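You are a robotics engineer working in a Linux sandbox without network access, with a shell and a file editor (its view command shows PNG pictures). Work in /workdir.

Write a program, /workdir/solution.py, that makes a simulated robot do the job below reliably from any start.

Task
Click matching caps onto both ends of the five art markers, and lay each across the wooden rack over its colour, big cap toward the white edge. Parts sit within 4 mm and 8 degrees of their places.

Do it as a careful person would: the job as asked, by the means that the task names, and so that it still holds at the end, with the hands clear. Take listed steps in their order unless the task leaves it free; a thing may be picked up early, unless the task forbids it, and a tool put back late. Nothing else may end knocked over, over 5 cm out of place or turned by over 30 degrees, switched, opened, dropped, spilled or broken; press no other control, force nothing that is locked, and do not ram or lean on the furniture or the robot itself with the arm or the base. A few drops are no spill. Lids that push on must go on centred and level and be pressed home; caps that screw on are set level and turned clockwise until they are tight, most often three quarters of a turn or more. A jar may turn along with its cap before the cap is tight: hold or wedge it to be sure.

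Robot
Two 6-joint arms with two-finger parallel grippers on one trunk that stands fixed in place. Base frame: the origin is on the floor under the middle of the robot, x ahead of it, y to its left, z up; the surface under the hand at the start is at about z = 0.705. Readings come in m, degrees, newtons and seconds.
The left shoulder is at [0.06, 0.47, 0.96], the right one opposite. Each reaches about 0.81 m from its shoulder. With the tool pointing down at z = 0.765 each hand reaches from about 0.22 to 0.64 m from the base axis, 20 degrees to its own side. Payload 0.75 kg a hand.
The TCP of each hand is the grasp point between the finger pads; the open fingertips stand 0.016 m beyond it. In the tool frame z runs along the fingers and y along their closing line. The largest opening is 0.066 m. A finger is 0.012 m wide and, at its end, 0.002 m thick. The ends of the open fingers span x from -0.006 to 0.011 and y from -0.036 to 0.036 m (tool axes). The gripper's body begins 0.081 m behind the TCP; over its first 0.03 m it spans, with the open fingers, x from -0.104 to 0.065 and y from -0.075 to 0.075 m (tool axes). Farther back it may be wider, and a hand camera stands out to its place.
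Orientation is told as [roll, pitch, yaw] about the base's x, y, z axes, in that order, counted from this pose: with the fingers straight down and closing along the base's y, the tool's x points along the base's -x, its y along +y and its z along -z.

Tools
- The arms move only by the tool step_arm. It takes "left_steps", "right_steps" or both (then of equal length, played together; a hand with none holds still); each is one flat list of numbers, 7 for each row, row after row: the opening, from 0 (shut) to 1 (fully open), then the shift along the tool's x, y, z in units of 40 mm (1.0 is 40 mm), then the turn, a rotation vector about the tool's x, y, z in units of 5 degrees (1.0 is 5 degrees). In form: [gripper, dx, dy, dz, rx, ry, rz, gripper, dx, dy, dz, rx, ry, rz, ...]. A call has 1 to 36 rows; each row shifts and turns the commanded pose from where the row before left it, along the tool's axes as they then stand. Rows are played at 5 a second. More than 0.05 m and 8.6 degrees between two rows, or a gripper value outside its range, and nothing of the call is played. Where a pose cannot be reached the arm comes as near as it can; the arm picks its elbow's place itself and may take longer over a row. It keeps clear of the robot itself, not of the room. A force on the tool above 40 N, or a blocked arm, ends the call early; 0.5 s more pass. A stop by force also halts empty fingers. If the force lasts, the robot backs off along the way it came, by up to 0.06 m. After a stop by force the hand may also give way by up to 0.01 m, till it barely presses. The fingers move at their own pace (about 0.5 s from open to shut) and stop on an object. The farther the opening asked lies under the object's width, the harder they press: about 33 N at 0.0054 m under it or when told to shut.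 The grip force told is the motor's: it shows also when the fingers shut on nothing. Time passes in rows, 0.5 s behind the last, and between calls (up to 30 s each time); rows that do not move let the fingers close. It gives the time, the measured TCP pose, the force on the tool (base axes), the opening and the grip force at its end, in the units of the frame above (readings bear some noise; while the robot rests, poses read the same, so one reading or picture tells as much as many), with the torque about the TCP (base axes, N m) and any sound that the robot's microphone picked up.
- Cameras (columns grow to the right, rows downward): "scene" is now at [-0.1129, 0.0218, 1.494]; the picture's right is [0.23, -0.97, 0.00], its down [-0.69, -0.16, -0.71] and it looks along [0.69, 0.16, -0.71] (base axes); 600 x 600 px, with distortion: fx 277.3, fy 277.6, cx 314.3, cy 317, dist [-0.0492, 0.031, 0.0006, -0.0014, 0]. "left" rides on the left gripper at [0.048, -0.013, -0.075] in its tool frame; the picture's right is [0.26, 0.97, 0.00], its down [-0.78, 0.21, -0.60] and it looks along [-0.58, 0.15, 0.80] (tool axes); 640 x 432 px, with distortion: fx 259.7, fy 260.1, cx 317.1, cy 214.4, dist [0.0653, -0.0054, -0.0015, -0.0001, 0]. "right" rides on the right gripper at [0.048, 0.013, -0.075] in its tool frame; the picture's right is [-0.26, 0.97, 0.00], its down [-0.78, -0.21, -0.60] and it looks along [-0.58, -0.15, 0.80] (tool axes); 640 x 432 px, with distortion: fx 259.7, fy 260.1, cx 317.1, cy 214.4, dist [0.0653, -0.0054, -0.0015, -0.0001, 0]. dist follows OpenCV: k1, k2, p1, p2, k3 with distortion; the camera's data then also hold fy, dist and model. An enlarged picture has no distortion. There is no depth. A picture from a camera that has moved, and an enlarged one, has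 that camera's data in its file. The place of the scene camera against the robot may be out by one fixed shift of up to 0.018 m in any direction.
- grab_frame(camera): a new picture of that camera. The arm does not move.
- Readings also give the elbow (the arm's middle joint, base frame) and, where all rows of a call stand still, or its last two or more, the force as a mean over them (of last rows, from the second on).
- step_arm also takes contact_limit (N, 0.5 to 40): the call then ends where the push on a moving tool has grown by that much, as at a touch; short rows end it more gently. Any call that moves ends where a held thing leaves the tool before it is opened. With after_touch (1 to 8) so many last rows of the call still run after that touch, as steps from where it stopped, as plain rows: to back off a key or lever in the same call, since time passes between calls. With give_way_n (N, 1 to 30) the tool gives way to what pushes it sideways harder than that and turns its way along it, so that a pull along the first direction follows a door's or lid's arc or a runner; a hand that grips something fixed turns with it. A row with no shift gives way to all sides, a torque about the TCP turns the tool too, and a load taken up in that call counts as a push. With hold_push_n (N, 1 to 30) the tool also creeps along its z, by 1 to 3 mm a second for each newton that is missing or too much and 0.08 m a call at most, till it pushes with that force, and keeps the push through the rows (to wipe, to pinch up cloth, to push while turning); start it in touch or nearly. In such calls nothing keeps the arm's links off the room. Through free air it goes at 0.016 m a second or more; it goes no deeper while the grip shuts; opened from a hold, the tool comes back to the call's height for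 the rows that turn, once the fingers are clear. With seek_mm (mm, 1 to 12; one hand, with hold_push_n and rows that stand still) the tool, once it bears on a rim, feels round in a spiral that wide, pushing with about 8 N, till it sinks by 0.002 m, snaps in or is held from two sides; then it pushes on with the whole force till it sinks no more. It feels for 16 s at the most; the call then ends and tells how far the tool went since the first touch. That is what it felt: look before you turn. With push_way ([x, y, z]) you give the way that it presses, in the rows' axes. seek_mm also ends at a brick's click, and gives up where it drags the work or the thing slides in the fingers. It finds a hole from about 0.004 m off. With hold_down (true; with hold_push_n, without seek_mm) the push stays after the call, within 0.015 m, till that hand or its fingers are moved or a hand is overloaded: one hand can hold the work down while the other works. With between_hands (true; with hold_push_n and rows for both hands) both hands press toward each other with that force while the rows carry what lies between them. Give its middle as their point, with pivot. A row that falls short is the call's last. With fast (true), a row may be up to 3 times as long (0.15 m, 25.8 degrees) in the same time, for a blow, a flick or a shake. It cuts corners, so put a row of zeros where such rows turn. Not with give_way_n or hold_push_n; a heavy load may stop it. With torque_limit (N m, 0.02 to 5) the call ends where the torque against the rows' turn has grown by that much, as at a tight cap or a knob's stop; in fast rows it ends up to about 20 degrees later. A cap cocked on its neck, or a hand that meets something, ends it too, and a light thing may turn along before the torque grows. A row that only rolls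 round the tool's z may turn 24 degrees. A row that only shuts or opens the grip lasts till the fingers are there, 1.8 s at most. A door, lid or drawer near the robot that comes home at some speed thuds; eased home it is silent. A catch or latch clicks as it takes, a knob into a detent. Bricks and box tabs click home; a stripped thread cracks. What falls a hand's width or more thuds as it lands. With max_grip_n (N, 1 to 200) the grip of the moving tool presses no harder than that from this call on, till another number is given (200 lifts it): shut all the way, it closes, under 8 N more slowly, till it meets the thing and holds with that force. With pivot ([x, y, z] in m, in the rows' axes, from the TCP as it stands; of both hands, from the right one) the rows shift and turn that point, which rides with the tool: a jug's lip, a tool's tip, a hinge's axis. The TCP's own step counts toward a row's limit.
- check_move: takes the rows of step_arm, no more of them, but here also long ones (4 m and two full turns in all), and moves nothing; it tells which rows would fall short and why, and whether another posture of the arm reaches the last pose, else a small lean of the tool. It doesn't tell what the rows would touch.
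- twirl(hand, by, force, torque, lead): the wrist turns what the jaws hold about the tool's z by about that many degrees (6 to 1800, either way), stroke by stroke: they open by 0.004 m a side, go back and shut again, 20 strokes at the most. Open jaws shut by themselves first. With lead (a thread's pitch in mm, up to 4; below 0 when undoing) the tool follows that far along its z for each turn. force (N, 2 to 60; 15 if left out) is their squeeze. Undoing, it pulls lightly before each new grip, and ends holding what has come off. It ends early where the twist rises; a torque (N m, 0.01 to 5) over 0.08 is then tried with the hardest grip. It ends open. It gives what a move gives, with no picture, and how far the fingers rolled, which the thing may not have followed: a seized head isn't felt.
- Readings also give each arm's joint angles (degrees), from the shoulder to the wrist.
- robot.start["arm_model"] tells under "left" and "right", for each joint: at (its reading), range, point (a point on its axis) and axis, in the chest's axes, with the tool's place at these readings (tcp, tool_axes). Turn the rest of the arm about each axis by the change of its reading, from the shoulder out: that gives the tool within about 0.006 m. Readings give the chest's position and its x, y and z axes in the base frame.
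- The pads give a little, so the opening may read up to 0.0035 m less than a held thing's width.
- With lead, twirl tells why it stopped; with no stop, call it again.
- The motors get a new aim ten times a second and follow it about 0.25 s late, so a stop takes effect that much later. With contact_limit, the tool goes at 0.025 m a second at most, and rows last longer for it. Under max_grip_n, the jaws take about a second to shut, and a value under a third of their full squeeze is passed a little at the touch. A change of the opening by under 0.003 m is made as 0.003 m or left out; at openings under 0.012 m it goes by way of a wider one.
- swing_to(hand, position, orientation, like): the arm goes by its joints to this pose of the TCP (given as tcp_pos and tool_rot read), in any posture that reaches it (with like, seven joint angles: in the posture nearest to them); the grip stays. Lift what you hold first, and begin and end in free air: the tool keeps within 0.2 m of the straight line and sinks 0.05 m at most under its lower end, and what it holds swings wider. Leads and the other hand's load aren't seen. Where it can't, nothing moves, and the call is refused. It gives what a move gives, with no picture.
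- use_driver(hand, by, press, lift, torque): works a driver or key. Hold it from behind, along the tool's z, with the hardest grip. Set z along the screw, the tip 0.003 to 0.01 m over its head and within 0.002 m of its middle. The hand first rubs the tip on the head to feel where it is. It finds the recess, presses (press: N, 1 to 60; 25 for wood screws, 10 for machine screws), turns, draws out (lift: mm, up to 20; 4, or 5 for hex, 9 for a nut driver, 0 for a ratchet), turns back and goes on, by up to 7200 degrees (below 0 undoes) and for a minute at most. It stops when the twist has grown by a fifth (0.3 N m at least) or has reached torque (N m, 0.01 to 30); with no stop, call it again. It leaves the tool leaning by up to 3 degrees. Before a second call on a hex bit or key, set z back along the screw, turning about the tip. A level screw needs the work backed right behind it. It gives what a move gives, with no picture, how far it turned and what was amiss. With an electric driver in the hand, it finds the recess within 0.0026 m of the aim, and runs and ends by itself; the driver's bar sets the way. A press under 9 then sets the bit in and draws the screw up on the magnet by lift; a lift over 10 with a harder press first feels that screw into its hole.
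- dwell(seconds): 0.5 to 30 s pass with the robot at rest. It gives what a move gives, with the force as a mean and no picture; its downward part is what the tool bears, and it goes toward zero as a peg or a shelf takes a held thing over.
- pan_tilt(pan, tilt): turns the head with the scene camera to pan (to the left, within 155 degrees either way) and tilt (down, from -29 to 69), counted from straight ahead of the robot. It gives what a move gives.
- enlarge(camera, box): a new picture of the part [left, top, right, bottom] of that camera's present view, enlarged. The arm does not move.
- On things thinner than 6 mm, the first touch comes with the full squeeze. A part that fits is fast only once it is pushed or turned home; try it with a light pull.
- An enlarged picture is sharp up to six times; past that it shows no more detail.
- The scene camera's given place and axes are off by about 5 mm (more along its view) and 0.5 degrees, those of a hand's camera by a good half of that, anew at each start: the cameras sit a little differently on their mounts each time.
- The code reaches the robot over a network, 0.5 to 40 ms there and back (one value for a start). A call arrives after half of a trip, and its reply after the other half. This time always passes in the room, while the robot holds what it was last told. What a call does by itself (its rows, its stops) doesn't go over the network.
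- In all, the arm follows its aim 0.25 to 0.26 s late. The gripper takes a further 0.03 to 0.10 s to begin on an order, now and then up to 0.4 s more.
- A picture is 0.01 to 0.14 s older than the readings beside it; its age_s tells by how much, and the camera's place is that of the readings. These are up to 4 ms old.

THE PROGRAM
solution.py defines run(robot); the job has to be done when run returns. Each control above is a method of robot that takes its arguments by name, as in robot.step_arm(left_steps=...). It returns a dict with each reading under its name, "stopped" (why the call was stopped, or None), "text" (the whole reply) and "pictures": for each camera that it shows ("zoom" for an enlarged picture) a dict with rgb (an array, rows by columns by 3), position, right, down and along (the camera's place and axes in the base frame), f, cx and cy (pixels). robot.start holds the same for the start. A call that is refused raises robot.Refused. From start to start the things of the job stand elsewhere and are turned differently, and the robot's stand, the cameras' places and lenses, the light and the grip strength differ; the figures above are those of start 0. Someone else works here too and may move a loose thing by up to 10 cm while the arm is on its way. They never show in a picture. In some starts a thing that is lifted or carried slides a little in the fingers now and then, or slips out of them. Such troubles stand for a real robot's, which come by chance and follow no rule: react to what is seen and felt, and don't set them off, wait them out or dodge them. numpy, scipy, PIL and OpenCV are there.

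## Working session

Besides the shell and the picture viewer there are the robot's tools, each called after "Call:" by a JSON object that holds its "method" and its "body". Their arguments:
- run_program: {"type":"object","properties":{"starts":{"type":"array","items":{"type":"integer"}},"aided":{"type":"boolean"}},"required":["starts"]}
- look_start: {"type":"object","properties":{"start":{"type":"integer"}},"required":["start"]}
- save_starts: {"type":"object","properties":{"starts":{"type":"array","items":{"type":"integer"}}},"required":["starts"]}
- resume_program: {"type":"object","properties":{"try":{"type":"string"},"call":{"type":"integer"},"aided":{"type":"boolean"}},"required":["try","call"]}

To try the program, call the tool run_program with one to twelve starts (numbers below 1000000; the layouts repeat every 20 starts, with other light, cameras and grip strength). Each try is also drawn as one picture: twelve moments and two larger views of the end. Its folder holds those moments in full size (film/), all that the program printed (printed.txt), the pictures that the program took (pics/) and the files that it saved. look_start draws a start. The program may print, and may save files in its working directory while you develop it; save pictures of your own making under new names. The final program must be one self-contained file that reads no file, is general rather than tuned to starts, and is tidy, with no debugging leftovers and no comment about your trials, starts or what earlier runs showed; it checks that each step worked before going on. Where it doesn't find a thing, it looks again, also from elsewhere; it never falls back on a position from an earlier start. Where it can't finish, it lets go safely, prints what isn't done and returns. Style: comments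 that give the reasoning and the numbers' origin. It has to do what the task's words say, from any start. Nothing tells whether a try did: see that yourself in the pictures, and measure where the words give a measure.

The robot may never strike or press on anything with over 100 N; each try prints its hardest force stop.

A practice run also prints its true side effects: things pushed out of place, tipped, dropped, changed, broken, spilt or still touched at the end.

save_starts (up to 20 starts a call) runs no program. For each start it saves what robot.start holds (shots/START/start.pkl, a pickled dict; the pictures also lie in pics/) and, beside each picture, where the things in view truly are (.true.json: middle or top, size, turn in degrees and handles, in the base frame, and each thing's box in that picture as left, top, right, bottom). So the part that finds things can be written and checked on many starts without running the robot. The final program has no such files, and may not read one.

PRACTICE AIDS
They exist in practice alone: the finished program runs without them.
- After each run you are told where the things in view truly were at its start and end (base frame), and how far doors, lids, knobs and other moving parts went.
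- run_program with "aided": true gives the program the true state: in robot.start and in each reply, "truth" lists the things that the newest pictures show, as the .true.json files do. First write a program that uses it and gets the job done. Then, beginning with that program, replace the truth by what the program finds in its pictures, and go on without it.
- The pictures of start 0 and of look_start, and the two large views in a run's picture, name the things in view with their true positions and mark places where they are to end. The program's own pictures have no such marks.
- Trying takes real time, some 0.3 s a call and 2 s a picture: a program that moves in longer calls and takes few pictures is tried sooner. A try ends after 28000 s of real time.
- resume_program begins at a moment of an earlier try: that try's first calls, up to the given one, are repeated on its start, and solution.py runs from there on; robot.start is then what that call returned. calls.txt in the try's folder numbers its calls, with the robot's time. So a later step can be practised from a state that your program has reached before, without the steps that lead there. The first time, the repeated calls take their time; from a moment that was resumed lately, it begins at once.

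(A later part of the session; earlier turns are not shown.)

Call:
{"method": "run_program", "body": {"starts": [610,611,612,613,614,615,616,617,618,619]}}

```text
start 610: the program ran to its end; ended at 1104 s after 723 calls; force stops 0; side effects: none; picture: runs/045_start610/film.png
truly, at the start (base frame, m): wooden marker rack middle [0.407, 0.012, 0.726], turned 0.0 degrees; red art marker middle [0.522, 0.195, 0.721], turned 78.0 degrees; yellow art marker middle [0.431, 0.19, 0.721], turned 88.0 degrees; green art marker middle [0.37, 0.175, 0.721], turned 79.0 degrees; blue art marker middle [0.579, 0.18, 0.721], turned 86.0 degrees; purple art marker middle [0.477, 0.17, 0.721], turned 83.0 degrees; big red art marker cap middle [0.47, -0.183, 0.722], turned 85.0 degrees; small red art marker cap middle [0.41, -0.291, 0.721], turned 104.0 degrees; big yellow art marker cap middle [0.364, -0.188, 0.722], turned 73.0 degrees; small yellow art marker cap middle [0.568, -0.295, 0.721], turned 81.0 degrees; big green art marker cap middle [0.573, -0.188, 0.722], turned 88.0 degrees; small green art marker cap middle [0.467, -0.3, 0.721], turned 85.0 degrees; big blue art marker cap middle [0.422, -0.202, 0.722], turned 94.0 degrees; small blue art marker cap middle [0.513, -0.285, 0.721], turned 99.0 degrees; big purple art marker cap middle [0.515, -0.198, 0.722], turned 69.0 degrees; small purple art marker cap middle [0.366, -0.297, 0.721], turned 89.0 degrees
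truly, at the end (base frame, m): wooden marker rack middle [0.407, 0.012, 0.726], turned 0.0 degrees; red art marker middle [0.413, 0.076, 0.738], turned 92.0 degrees; yellow art marker middle [0.415, 0.044, 0.738], turned 91.0 degrees; green art marker middle [0.414, 0.012, 0.738], turned -90.0 degrees; blue art marker middle [0.414, -0.02, 0.738], turned -90.0 degrees; purple art marker middle [0.415, -0.052, 0.738], turned 90.0 degrees; big red art marker cap middle [0.461, 0.077, 0.738], turned 90.0 degrees; small red art marker cap middle [0.338, 0.075, 0.738], turned -90.0 degrees; big yellow art marker cap middle [0.463, 0.045, 0.738], turned 90.0 degrees; small yellow art marker cap middle [0.34, 0.043, 0.738], turned -90.0 degrees; big green art marker cap middle [0.462, 0.013, 0.738], turned 91.0 degrees; small green art marker cap middle [0.339, 0.011, 0.738], turned -90.0 degrees; big blue art marker cap middle [0.462, -0.019, 0.738], turned 90.0 degrees; small blue art marker cap middle [0.339, -0.021, 0.738], turned -90.0 degrees; big purple art marker cap middle [0.463, -0.051, 0.738], turned -89.0 degrees; small purple art marker cap middle [0.34, -0.053, 0.738], turned -90.0 degrees
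red marker: done
yellow marker: done
green marker: done
blue marker: done
purple marker: done

start 611: the program ran to its end; ended at 1171 s after 764 calls; force stops 0; side effects: none; picture: runs/045_start611/film.png
truly, at the start (base frame, m): wooden marker rack middle [0.492, -0.04, 0.726], turned 136.0 degrees; red art marker middle [0.422, 0.195, 0.721], turned 104.0 degrees; yellow art marker middle [0.331, 0.19, 0.721], turned 112.0 degrees; green art marker middle [0.27, 0.175, 0.721], turned 105.0 degrees; blue art marker middle [0.479, 0.18, 0.721], turned 111.0 degrees; purple art marker middle [0.377, 0.17, 0.721], turned 109.0 degrees; big red art marker cap middle [0.37, -0.183, 0.722], turned 115.0 degrees; small red art marker cap middle [0.31, -0.291, 0.721], turned 106.0 degrees; big yellow art marker cap middle [0.264, -0.188, 0.722], turned 105.0 degrees; small yellow art marker cap middle [0.468, -0.295, 0.721], turned 83.0 degrees; big green art marker cap middle [0.472, -0.188, 0.722], turned 118.0 degrees; small green art marker cap middle [0.367, -0.3, 0.721], turned 87.0 degrees; big blue art marker cap middle [0.322, -0.203, 0.722], turned 123.0 degrees; small blue art marker cap middle [0.413, -0.285, 0.721], turned 101.0 degrees; big purple art marker cap middle [0.415, -0.198, 0.722], turned 101.0 degrees; small purple art marker cap middle [0.266, -0.297, 0.721], turned 92.0 degrees
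truly, at the end (base frame, m): wooden marker rack middle [0.491, -0.041, 0.726], turned 136.0 degrees; red art marker middle [0.441, -0.081, 0.738], turned -134.0 degrees; yellow art marker middle [0.464, -0.059, 0.738], turned -134.0 degrees; green art marker middle [0.486, -0.036, 0.738], turned -134.0 degrees; blue art marker middle [0.508, -0.013, 0.738], turned -150.0 degrees; purple art marker middle [0.532, 0.009, 0.738], turned 46.0 degrees; big red art marker cap middle [0.406, -0.048, 0.738], turned 46.0 degrees; small red art marker cap middle [0.494, -0.134, 0.738], turned 46.0 degrees; big yellow art marker cap middle [0.429, -0.025, 0.738], turned -135.0 degrees; small yellow art marker cap middle [0.517, -0.111, 0.738], turned 46.0 degrees; big green art marker cap middle [0.451, -0.002, 0.738], turned -135.0 degrees; small green art marker cap middle [0.539, -0.088, 0.738], turned 46.0 degrees; big blue art marker cap middle [0.474, 0.02, 0.738], turned -134.0 degrees; small blue art marker cap middle [0.562, -0.066, 0.738], turned 46.0 degrees; big purple art marker cap middle [0.497, 0.042, 0.738], turned -134.0 degrees; small purple art marker cap middle [0.585, -0.044, 0.738], turned 46.0 degrees
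red marker: done
yellow marker: done
green marker: done
blue marker: done
purple marker: done

start 612: the program ran to its end; ended at 1070 s after 712 calls; force stops 0; side effects: none; picture: runs/045_start612/film.png
truly, at the start (base frame, m): wooden marker rack middle [0.498, 0.065, 0.726], turned -125.0 degrees; red art marker middle [0.422, 0.245, 0.721], turned 105.0 degrees; yellow art marker middle [0.331, 0.24, 0.721], turned 114.0 degrees; green art marker middle [0.27, 0.225, 0.721], turned 106.0 degrees; blue art marker middle [0.479, 0.23, 0.721], turned 112.0 degrees; purple art marker middle [0.377, 0.22, 0.721], turned 110.0 degrees; big red art marker cap middle [0.37, -0.133, 0.722], turned 116.0 degrees; small red art marker cap middle [0.31, -0.241, 0.721], turned 107.0 degrees; big yellow art marker cap middle [0.264, -0.138, 0.722], turned 106.0 degrees; small yellow art marker cap middle [0.468, -0.245, 0.721], turned 84.0 degrees; big green art marker cap middle [0.473, -0.138, 0.722], turned 119.0 degrees; small green art marker cap middle [0.367, -0.25, 0.721], turned 88.0 degrees; big blue art marker cap middle [0.322, -0.152, 0.722], turned 124.0 degrees; small blue art marker cap middle [0.413, -0.235, 0.721], turned 102.0 degrees; big purple art marker cap middle [0.415, -0.148, 0.722], turned 102.0 degrees; small purple art marker cap middle [0.266, -0.247, 0.721], turned 92.0 degrees
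truly, at the end (base frame, m): wooden marker rack middle [0.498, 0.065, 0.726], turned -125.0 degrees; red art marker middle [0.546, 0.022, 0.738], turned 145.0 degrees; yellow art marker middle [0.52, 0.041, 0.738], turned -35.0 degrees; green art marker middle [0.494, 0.059, 0.738], turned -35.0 degrees; blue art marker middle [0.468, 0.078, 0.738], turned 145.0 degrees; purple art marker middle [0.441, 0.095, 0.738], turned -35.0 degrees; big red art marker cap middle [0.519, -0.017, 0.738], turned 145.0 degrees; small red art marker cap middle [0.589, 0.084, 0.738], turned -35.0 degrees; big yellow art marker cap middle [0.493, 0.001, 0.738], turned -35.0 degrees; small yellow art marker cap middle [0.563, 0.103, 0.738], turned 145.0 degrees; big green art marker cap middle [0.467, 0.02, 0.738], turned -35.0 degrees; small green art marker cap middle [0.537, 0.121, 0.738], turned 145.0 degrees; big blue art marker cap middle [0.44, 0.038, 0.738], turned -35.0 degrees; small blue art marker cap middle [0.51, 0.139, 0.738], turned 145.0 degrees; big purple art marker cap middle [0.414, 0.055, 0.738], turned -35.0 degrees; small purple art marker cap middle [0.483, 0.157, 0.738], turned 145.0 degrees
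red marker: done
yellow marker: done
green marker: done
blue marker: done
purple marker: done

start 613: the program ran to its end; ended at 1155 s after 767 calls; force stops 0; side effects: none; picture: runs/045_start613/film.png
truly, at the start (base frame, m): wooden marker rack middle [0.524, 0.059, 0.726], turned -152.0 degrees; red art marker middle [0.572, 0.295, 0.721], turned 88.0 degrees; yellow art marker middle [0.481, 0.29, 0.721], turned 97.0 degrees; green art marker middle [0.42, 0.275, 0.721], turned 89.0 degrees; blue art marker middle [0.629, 0.28, 0.721], turned 95.0 degrees; purple art marker middle [0.527, 0.27, 0.721], turned 93.0 degrees; big red art marker cap middle [0.52, -0.083, 0.722], turned 96.0 degrees; small red art marker cap middle [0.46, -0.191, 0.721], turned 105.0 degrees; big yellow art marker cap middle [0.414, -0.088, 0.722], turned 85.0 degrees; small yellow art marker cap middle [0.618, -0.195, 0.721], turned 82.0 degrees; big green art marker cap middle [0.623, -0.088, 0.722], turned 99.0 degrees; small green art marker cap middle [0.517, -0.2, 0.721], turned 86.0 degrees; big blue art marker cap middle [0.472, -0.102, 0.722], turned 106.0 degrees; small blue art marker cap middle [0.563, -0.185, 0.721], turned 100.0 degrees; big purple art marker cap middle [0.565, -0.098, 0.722], turned 81.0 degrees; small purple art marker cap middle [0.416, -0.197, 0.721], turned 90.0 degrees
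truly, at the end (base frame, m): wooden marker rack middle [0.525, 0.059, 0.726], turned -152.0 degrees; red art marker middle [0.547, -0.002, 0.738], turned 118.0 degrees; yellow art marker middle [0.533, 0.027, 0.738], turned 118.0 degrees; green art marker middle [0.518, 0.055, 0.738], turned -62.0 degrees; blue art marker middle [0.503, 0.084, 0.738], turned 115.0 degrees; purple art marker middle [0.489, 0.112, 0.738], turned -62.0 degrees; big red art marker cap middle [0.505, -0.024, 0.738], turned 117.0 degrees; small red art marker cap middle [0.614, 0.033, 0.738], turned -62.0 degrees; big yellow art marker cap middle [0.49, 0.005, 0.738], turned 117.0 degrees; small yellow art marker cap middle [0.599, 0.061, 0.738], turned -62.0 degrees; big green art marker cap middle [0.475, 0.033, 0.738], turned -62.0 degrees; small green art marker cap middle [0.584, 0.09, 0.738], turned 118.0 degrees; big blue art marker cap middle [0.461, 0.061, 0.738], turned -62.0 degrees; small blue art marker cap middle [0.57, 0.118, 0.738], turned 118.0 degrees; big purple art marker cap middle [0.446, 0.09, 0.738], turned -62.0 degrees; small purple art marker cap middle [0.555, 0.147, 0.738], turned 118.0 degrees
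red marker: done
yellow marker: done
green marker: done
blue marker: done
purple marker: done

start 614: the program ran to its end; ended at 1095 s after 715 calls; force stops 0; side effects: none; picture: runs/045_start614/film.png
truly, at the start (base frame, m): wooden marker rack middle [0.513, 0.042, 0.726], turned -14.0 degrees; red art marker middle [0.476, 0.233, 0.721], turned 100.0 degrees; yellow art marker middle [0.385, 0.228, 0.721], turned 109.0 degrees; green art marker middle [0.324, 0.212, 0.721], turned 101.0 degrees; blue art marker middle [0.533, 0.218, 0.721], turned 107.0 degrees; purple art marker middle [0.431, 0.208, 0.721], turned 105.0 degrees; big red art marker cap middle [0.424, -0.145, 0.722], turned 110.0 degrees; small red art marker cap middle [0.365, -0.253, 0.721], turned 106.0 degrees; big yellow art marker cap middle [0.319, -0.15, 0.722], turned 100.0 degrees; small yellow art marker cap middle [0.523, -0.257, 0.721], turned 83.0 degrees; big green art marker cap middle [0.527, -0.15, 0.722], turned 113.0 degrees; small green art marker cap middle [0.422, -0.262, 0.721], turned 87.0 degrees; big blue art marker cap middle [0.377, -0.165, 0.722], turned 119.0 degrees; small blue art marker cap middle [0.468, -0.248, 0.721], turned 101.0 degrees; big purple art marker cap middle [0.47, -0.16, 0.722], turned 96.0 degrees; small purple art marker cap middle [0.321, -0.26, 0.721], turned 91.0 degrees
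truly, at the end (base frame, m): wooden marker rack middle [0.513, 0.042, 0.726], turned -14.0 degrees; red art marker middle [0.535, 0.103, 0.738], turned 77.0 degrees; yellow art marker middle [0.527, 0.072, 0.738], turned -104.0 degrees; green art marker middle [0.521, 0.04, 0.738], turned -104.0 degrees; blue art marker middle [0.513, 0.009, 0.738], turned -104.0 degrees; purple art marker middle [0.506, -0.022, 0.738], turned 76.0 degrees; big red art marker cap middle [0.582, 0.091, 0.738], turned 76.0 degrees; small red art marker cap middle [0.462, 0.12, 0.738], turned -104.0 degrees; big yellow art marker cap middle [0.574, 0.06, 0.738], turned 76.0 degrees; small yellow art marker cap middle [0.454, 0.089, 0.738], turned -104.0 degrees; big green art marker cap middle [0.567, 0.029, 0.738], turned 76.0 degrees; small green art marker cap middle [0.448, 0.058, 0.738], turned -104.0 degrees; big blue art marker cap middle [0.559, -0.002, 0.738], turned 76.0 degrees; small blue art marker cap middle [0.44, 0.027, 0.738], turned -104.0 degrees; big purple art marker cap middle [0.553, -0.033, 0.738], turned -104.0 degrees; small purple art marker cap middle [0.433, -0.004, 0.738], turned 76.0 degrees
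red marker: done
yellow marker: done
green marker: done
blue marker: done
purple marker: done

start 615: the program ran to its end; ended at 1060 s after 718 calls; force stops 0; side effects: none; picture: runs/045_start615/film.png
truly, at the start (base frame, m): wooden marker rack middle [0.459, 0.076, 0.726], turned -1.0 degrees; red art marker middle [0.572, 0.295, 0.721], turned 79.0 degrees; yellow art marker middle [0.481, 0.29, 0.721], turned 88.0 degrees; green art marker middle [0.42, 0.275, 0.721], turned 80.0 degrees; blue art marker middle [0.629, 0.28, 0.721], turned 86.0 degrees; purple art marker middle [0.527, 0.27, 0.721], turned 84.0 degrees; big red art marker cap middle [0.52, -0.083, 0.722], turned 85.0 degrees; small red art marker cap middle [0.46, -0.191, 0.721], turned 104.0 degrees; big yellow art marker cap middle [0.414, -0.088, 0.722], turned 74.0 degrees; small yellow art marker cap middle [0.618, -0.195, 0.721], turned 81.0 degrees; big green art marker cap middle [0.622, -0.088, 0.722], turned 88.0 degrees; small green art marker cap middle [0.517, -0.2, 0.721], turned 85.0 degrees; big blue art marker cap middle [0.472, -0.103, 0.722], turned 94.0 degrees; small blue art marker cap middle [0.563, -0.185, 0.721], turned 99.0 degrees; big purple art marker cap middle [0.565, -0.098, 0.722], turned 70.0 degrees; small purple art marker cap middle [0.416, -0.197, 0.721], turned 89.0 degrees
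truly, at the end (base frame, m): wooden marker rack middle [0.459, 0.076, 0.726], turned -1.0 degrees; red art marker middle [0.468, 0.14, 0.738], turned -93.0 degrees; yellow art marker middle [0.468, 0.108, 0.738], turned 89.0 degrees; green art marker middle [0.466, 0.076, 0.738], turned 89.0 degrees; blue art marker middle [0.466, 0.044, 0.738], turned -91.0 degrees; purple art marker middle [0.465, 0.012, 0.738], turned -179.0 degrees; big red art marker cap middle [0.516, 0.139, 0.738], turned 89.0 degrees; small red art marker cap middle [0.393, 0.142, 0.738], turned -91.0 degrees; big yellow art marker cap middle [0.516, 0.107, 0.738], turned 89.0 degrees; small yellow art marker cap middle [0.393, 0.11, 0.738], turned -91.0 degrees; big green art marker cap middle [0.514, 0.075, 0.738], turned 89.0 degrees; small green art marker cap middle [0.391, 0.078, 0.738], turned -91.0 degrees; big blue art marker cap middle [0.514, 0.043, 0.738], turned 89.0 degrees; small blue art marker cap middle [0.391, 0.046, 0.738], turned -91.0 degrees; big purple art marker cap middle [0.513, 0.011, 0.738], turned 89.0 degrees; small purple art marker cap middle [0.39, 0.014, 0.738], turned -91.0 degrees
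red marker: done
yellow marker: done
green marker: done
blue marker: done
purple marker: done

start 616: the program ran to its end; ended at 1125 s after 732 calls; force stops 0; side effects: none; picture: runs/045_start616/film.png
truly, at the start (base frame, m): wooden marker rack middle [0.32, -0.049, 0.726], turned 146.0 degrees; red art marker middle [0.422, 0.145, 0.721], turned 80.0 degrees; yellow art marker middle [0.331, 0.14, 0.721], turned 90.0 degrees; green art marker middle [0.27, 0.125, 0.721], turned 81.0 degrees; blue art marker middle [0.479, 0.13, 0.721], turned 88.0 degrees; purple art marker middle [0.377, 0.12, 0.721], turned 86.0 degrees; big red art marker cap middle [0.37, -0.233, 0.722], turned 87.0 degrees; small red art marker cap middle [0.31, -0.341, 0.721], turned 104.0 degrees; big yellow art marker cap middle [0.264, -0.238, 0.722], turned 76.0 degrees; small yellow art marker cap middle [0.468, -0.345, 0.721], turned 81.0 degrees; big green art marker cap middle [0.472, -0.238, 0.722], turned 90.0 degrees; small green art marker cap middle [0.367, -0.35, 0.721], turned 85.0 degrees; big blue art marker cap middle [0.322, -0.253, 0.722], turned 97.0 degrees; small blue art marker cap middle [0.413, -0.335, 0.721], turned 99.0 degrees; big purple art marker cap middle [0.415, -0.248, 0.722], turned 72.0 degrees; small purple art marker cap middle [0.266, -0.347, 0.721], turned 89.0 degrees
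truly, at the end (base frame, m): wooden marker rack middle [0.32, -0.049, 0.726], turned 146.0 degrees; red art marker middle [0.279, -0.099, 0.738], turned -124.0 degrees; yellow art marker middle [0.296, -0.072, 0.738], turned 56.0 degrees; green art marker middle [0.314, -0.045, 0.738], turned -124.0 degrees; blue art marker middle [0.333, -0.019, 0.738], turned 55.0 degrees; purple art marker middle [0.35, 0.008, 0.738], turned -124.0 degrees; big red art marker cap middle [0.239, -0.072, 0.738], turned -124.0 degrees; small red art marker cap middle [0.341, -0.14, 0.738], turned 56.0 degrees; big yellow art marker cap middle [0.256, -0.045, 0.738], turned -124.0 degrees; small yellow art marker cap middle [0.358, -0.113, 0.738], turned 56.0 degrees; big green art marker cap middle [0.274, -0.018, 0.738], turned -124.0 degrees; small green art marker cap middle [0.376, -0.087, 0.738], turned 56.0 degrees; big blue art marker cap middle [0.293, 0.008, 0.738], turned -124.0 degrees; small blue art marker cap middle [0.395, -0.061, 0.738], turned 56.0 degrees; big purple art marker cap middle [0.31, 0.035, 0.738], turned -124.0 degrees; small purple art marker cap middle [0.412, -0.034, 0.738], turned 56.0 degrees
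red marker: done
yellow marker: done
green marker: done
blue marker: done
purple marker: done

start 617: the program ran to its end; ended at 1106 s after 722 calls; force stops 0; side effects: none; picture: runs/045_start617/film.png
truly, at the start (base frame, m): wooden marker rack middle [0.569, -0.089, 0.726], turned -21.0 degrees; red art marker middle [0.523, 0.15, 0.721], turned 101.0 degrees; yellow art marker middle [0.432, 0.145, 0.721], turned 110.0 degrees; green art marker middle [0.371, 0.129, 0.721], turned 102.0 degrees; blue art marker middle [0.58, 0.136, 0.721], turned 108.0 degrees; purple art marker middle [0.478, 0.125, 0.721], turned 106.0 degrees; big red art marker cap middle [0.474, -0.228, 0.722], turned 111.0 degrees; small red art marker cap middle [0.415, -0.336, 0.721], turned 107.0 degrees; big yellow art marker cap middle [0.368, -0.234, 0.722], turned 101.0 degrees; small yellow art marker cap middle [0.573, -0.339, 0.721], turned 84.0 degrees; big green art marker cap middle [0.577, -0.232, 0.722], turned 114.0 degrees; small green art marker cap middle [0.472, -0.345, 0.721], turned 88.0 degrees; big blue art marker cap middle [0.427, -0.248, 0.722], turned 120.0 degrees; small blue art marker cap middle [0.518, -0.33, 0.721], turned 102.0 degrees; big purple art marker cap middle [0.519, -0.242, 0.722], turned 97.0 degrees; small purple art marker cap middle [0.371, -0.343, 0.721], turned 92.0 degrees
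truly, at the end (base frame, m): wooden marker rack middle [0.569, -0.089, 0.726], turned -21.0 degrees; red art marker middle [0.599, -0.032, 0.738], turned 69.0 degrees; yellow art marker middle [0.587, -0.061, 0.738], turned 69.0 degrees; green art marker middle [0.575, -0.091, 0.738], turned 69.0 degrees; blue art marker middle [0.565, -0.121, 0.738], turned 69.0 degrees; purple art marker middle [0.555, -0.152, 0.738], turned 69.0 degrees; big red art marker cap middle [0.644, -0.049, 0.738], turned -111.0 degrees; small red art marker cap middle [0.529, -0.005, 0.738], turned 69.0 degrees; big yellow art marker cap middle [0.631, -0.078, 0.738], turned -111.0 degrees; small yellow art marker cap middle [0.516, -0.035, 0.738], turned 69.0 degrees; big green art marker cap middle [0.62, -0.108, 0.738], turned -111.0 degrees; small green art marker cap middle [0.505, -0.065, 0.738], turned 69.0 degrees; big blue art marker cap middle [0.61, -0.138, 0.738], turned -110.0 degrees; small blue art marker cap middle [0.495, -0.095, 0.738], turned 70.0 degrees; big purple art marker cap middle [0.599, -0.169, 0.738], turned -110.0 degrees; small purple art marker cap middle [0.484, -0.125, 0.738], turned -111.0 degrees
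red marker: done
yellow marker: done
green marker: done
blue marker: done
purple marker: done

start 618: the program ran to its end; ended at 1059 s after 720 calls; force stops 0; side effects: none; picture: runs/045_start618/film.png
truly, at the start (base frame, m): wooden marker rack middle [0.462, 0.139, 0.726], turned 86.0 degrees; red art marker middle [0.475, 0.337, 0.721], turned 93.0 degrees; yellow art marker middle [0.384, 0.333, 0.721], turned 102.0 degrees; green art marker middle [0.322, 0.318, 0.721], turned 94.0 degrees; blue art marker middle [0.532, 0.322, 0.721], turned 100.0 degrees; purple art marker middle [0.43, 0.312, 0.721], turned 98.0 degrees; big red art marker cap middle [0.419, -0.04, 0.722], turned 102.0 degrees; small red art marker cap middle [0.358, -0.147, 0.721], turned 105.0 degrees; big yellow art marker cap middle [0.313, -0.044, 0.722], turned 91.0 degrees; small yellow art marker cap middle [0.516, -0.154, 0.721], turned 82.0 degrees; big green art marker cap middle [0.522, -0.046, 0.722], turned 105.0 degrees; small green art marker cap middle [0.415, -0.158, 0.721], turned 86.0 degrees; big blue art marker cap middle [0.371, -0.06, 0.722], turned 111.0 degrees; small blue art marker cap middle [0.461, -0.143, 0.721], turned 100.0 degrees; big purple art marker cap middle [0.464, -0.056, 0.722], turned 87.0 degrees; small purple art marker cap middle [0.314, -0.154, 0.721], turned 90.0 degrees
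truly, at the end (base frame, m): wooden marker rack middle [0.463, 0.138, 0.726], turned 86.0 degrees; red art marker middle [0.4, 0.15, 0.738], turned 176.0 degrees; yellow art marker middle [0.432, 0.147, 0.738], turned 176.0 degrees; green art marker middle [0.464, 0.146, 0.738], turned 176.0 degrees; blue art marker middle [0.496, 0.143, 0.738], turned -137.0 degrees; purple art marker middle [0.528, 0.141, 0.738], turned -4.0 degrees; big red art marker cap middle [0.404, 0.197, 0.738], turned 176.0 degrees; small red art marker cap middle [0.395, 0.075, 0.738], turned -4.0 degrees; big yellow art marker cap middle [0.436, 0.195, 0.738], turned 176.0 degrees; small yellow art marker cap middle [0.427, 0.073, 0.738], turned -4.0 degrees; big green art marker cap middle [0.468, 0.194, 0.738], turned 176.0 degrees; small green art marker cap middle [0.459, 0.071, 0.738], turned -4.0 degrees; big blue art marker cap middle [0.499, 0.191, 0.738], turned 176.0 degrees; small blue art marker cap middle [0.49, 0.068, 0.738], turned -4.0 degrees; big purple art marker cap middle [0.531, 0.189, 0.738], turned 176.0 degrees; small purple art marker cap middle [0.522, 0.066, 0.738], turned -4.0 degrees
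red marker: done
yellow marker: done
green marker: done
blue marker: done
purple marker: done

start 619: the program ran to its end; ended at 1061 s after 716 calls; force stops 0; side effects: none; picture: runs/045_start619/film.png
truly, at the start (base frame, m): wooden marker rack middle [0.46, 0.03, 0.726], turned 90.0 degrees; red art marker middle [0.426, 0.216, 0.721], turned 99.0 degrees; yellow art marker middle [0.336, 0.212, 0.721], turned 108.0 degrees; green art marker middle [0.274, 0.197, 0.721], turned 100.0 degrees; blue art marker middle [0.483, 0.2, 0.721], turned 106.0 degrees; purple art marker middle [0.381, 0.191, 0.721], turned 104.0 degrees; big red art marker cap middle [0.37, -0.162, 0.722], turned 110.0 degrees; small red art marker cap middle [0.309, -0.269, 0.721], turned 105.0 degrees; big yellow art marker cap middle [0.265, -0.166, 0.722], turned 99.0 degrees; small yellow art marker cap middle [0.467, -0.275, 0.721], turned 82.0 degrees; big green art marker cap middle [0.473, -0.168, 0.722], turned 113.0 degrees; small green art marker cap middle [0.366, -0.279, 0.721], turned 86.0 degrees; big blue art marker cap middle [0.323, -0.181, 0.722], turned 118.0 degrees; small blue art marker cap middle [0.413, -0.264, 0.721], turned 100.0 degrees; big purple art marker cap middle [0.415, -0.177, 0.722], turned 95.0 degrees; small purple art marker cap middle [0.265, -0.275, 0.721], turned 90.0 degrees
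truly, at the end (base frame, m): wooden marker rack middle [0.46, 0.03, 0.726], turned 90.0 degrees; red art marker middle [0.396, 0.037, 0.738], turned -178.0 degrees; yellow art marker middle [0.428, 0.036, 0.738], turned -176.0 degrees; green art marker middle [0.46, 0.037, 0.738], turned -171.0 degrees; blue art marker middle [0.492, 0.037, 0.738], turned 0.0 degrees; purple art marker middle [0.524, 0.038, 0.738], turned -144.0 degrees; big red art marker cap middle [0.396, 0.085, 0.738], turned -180.0 degrees; small red art marker cap middle [0.397, -0.038, 0.738], turned 0.0 degrees; big yellow art marker cap middle [0.428, 0.084, 0.738], turned -180.0 degrees; small yellow art marker cap middle [0.429, -0.039, 0.738], turned 0.0 degrees; big green art marker cap middle [0.46, 0.085, 0.738], turned -180.0 degrees; small green art marker cap middle [0.461, -0.038, 0.738], turned 0.0 degrees; big blue art marker cap middle [0.492, 0.085, 0.738], turned -180.0 degrees; small blue art marker cap middle [0.493, -0.038, 0.738], turned 0.0 degrees; big purple art marker cap middle [0.524, 0.086, 0.738], turned -180.0 degrees; small purple art marker cap middle [0.525, -0.037, 0.738], turned 0.0 degrees
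red marker: done
yellow marker: done
green marker: done
blue marker: done
purple marker: done
```

View /workdir/runs/045_start619/film.png

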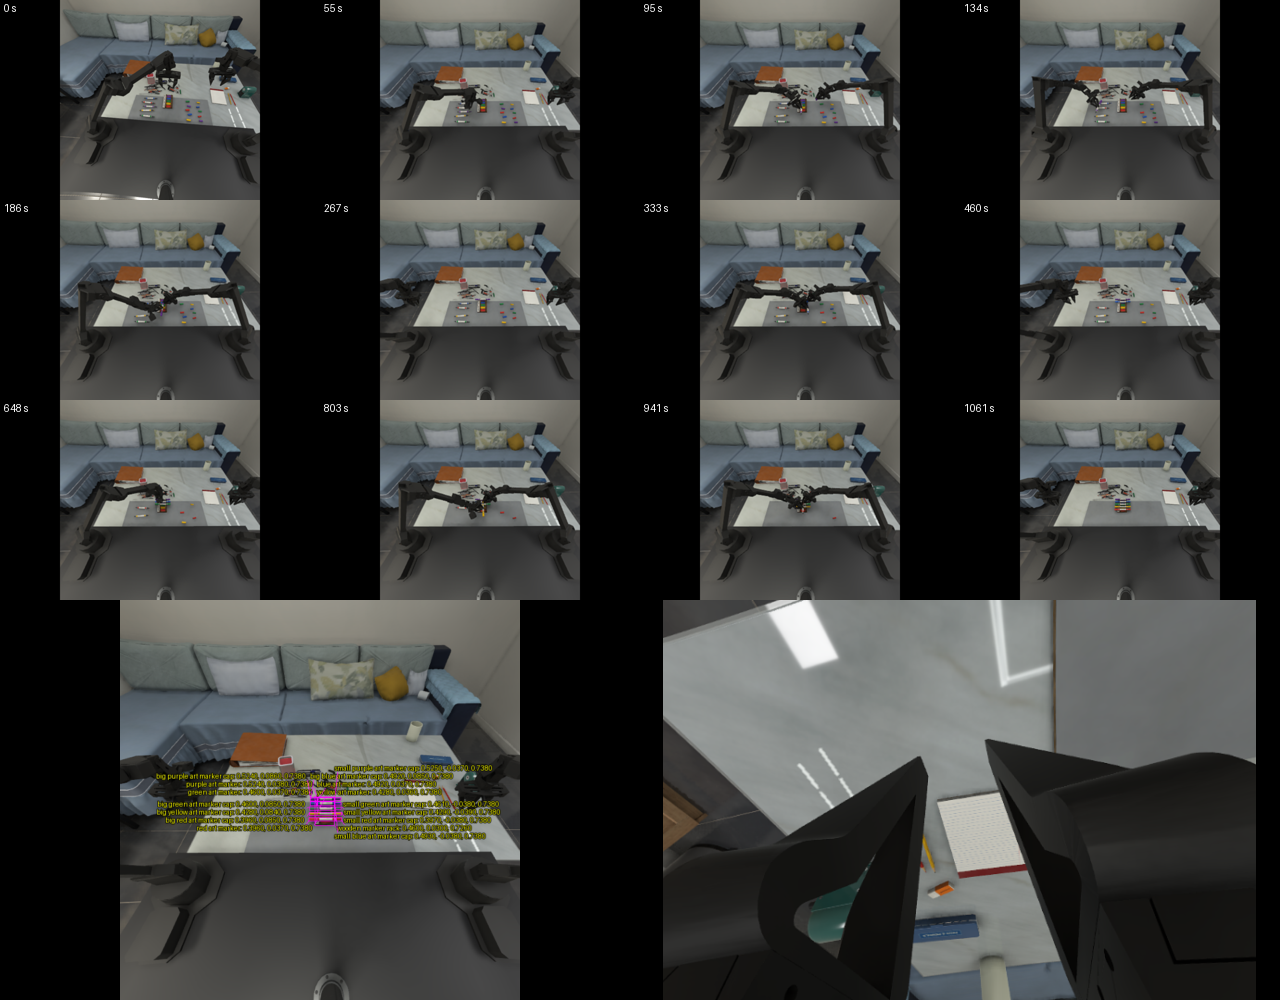

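```bash
cd /workdir; ls runs/045_start619 runs/045_start619/film; ls runs/045_start619/pics | tail -5; cat ev.py; cat runs/045_start619/printed.txt
```

```text
runs/045_start619:
calls.txt
film
film.png
pics
printed.txt
solution.py

runs/045_start619/film:
00_0s.png
01_55s.png
02_95s.png
03_134s.png
04_186s.png
05_267s.png
06_333s.png
07_460s.png
08_648s.png
09_803s.png
10_941s.png
11_1061s.png
769_zoom.png
770_zoom.json
770_zoom.png
771_zoom.json
771_zoom.png
# placement errors and rack moves from the logged truth
import sys,glob,re
from dbg import *
def errs(tr):
    r=tr['wooden marker rack']; R=pose(rot([0,0,r['yaw']*DEG]),r['centre'])@shift(-.007); out={}
    for c in HUE:
        b,s=tr.get(f'big {c} art marker cap'),tr.get(f'small {c} art marker cap')
        if not(b and s): continue
        b,s=(apply(inv(R),np.array(t['centre']))/MM for t in (b,s)); L=norm(b-s); m=s+(b-s)*60/123.2
        out[c]=(m[0],m[1]-SLOT[c],m[2],np.arctan2((b-s)[1],(b-s)[0])/DEG,L)
    return R,out
if __name__=='__main__':
  for f in sorted(glob.glob(f'runs/{sys.argv[1]}*/log.pkl')):
    log=pickle.load(open(f,'rb'))['log']; tr={}; T={}
    for e in log:
        if e['kind']=='pic' and e['truth']: tr={**tr,**{t['name']:t for t in e['truth']}}; T[e['n']]=tr
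    txt=open(f.replace('log.pkl','out.txt')).read(); cks=[int(x) for x in re.findall(r'\[(\d+)\] CHECKPOINT',txt)]; print(f.split('/')[1])
    for m in re.finditer(r'\[(\d+)\] shelve (\w+) ([\d.]+) ([-\d.]+)',txt):
        n=int(m[1]); nx=min([k for k in cks if k>n],default=None)
        if nx is None or 'looking again' in ''.join(l for l in txt.split('\n') if l[:1]=='[' and l[1].isdigit() and n<=int(l[1:l.index(']')])<nx): continue
        a=T[min(k for k in T if k>n)]; b=T[max(k for k in T if k<=nx)]; (Ra,ea),(Rb,eb)=errs(a),errs(b)
        e=[e for e in log if e['kind']=='pic' and e['n']>n][0]; g=e['grip'][m[2]]
        new=[c for c in eb if abs(eb[c][2]-12)<4 and not(c in ea and abs(ea[c][2]-12)<4)]
        print(f'  {n} {m[2][0]} strain {float(m[3]):.1f} roll {float(m[4]):.0f} tilt {np.arcsin(g[2,0])/DEG:.0f} gx {g[0,3]/MM:.0f} rack',(between(Ra,Rb)/UNITS)[[0,1,5]].round(0),[(c,np.round(eb[c],1).tolist()) for c in new])
    print('  end',{c:np.round(v,1)[[0,1,3]].tolist() for c,v in errs(tr)[1].items()})
red marker: done
yellow marker: done
green marker: done
blue marker: done
purple marker: done
```

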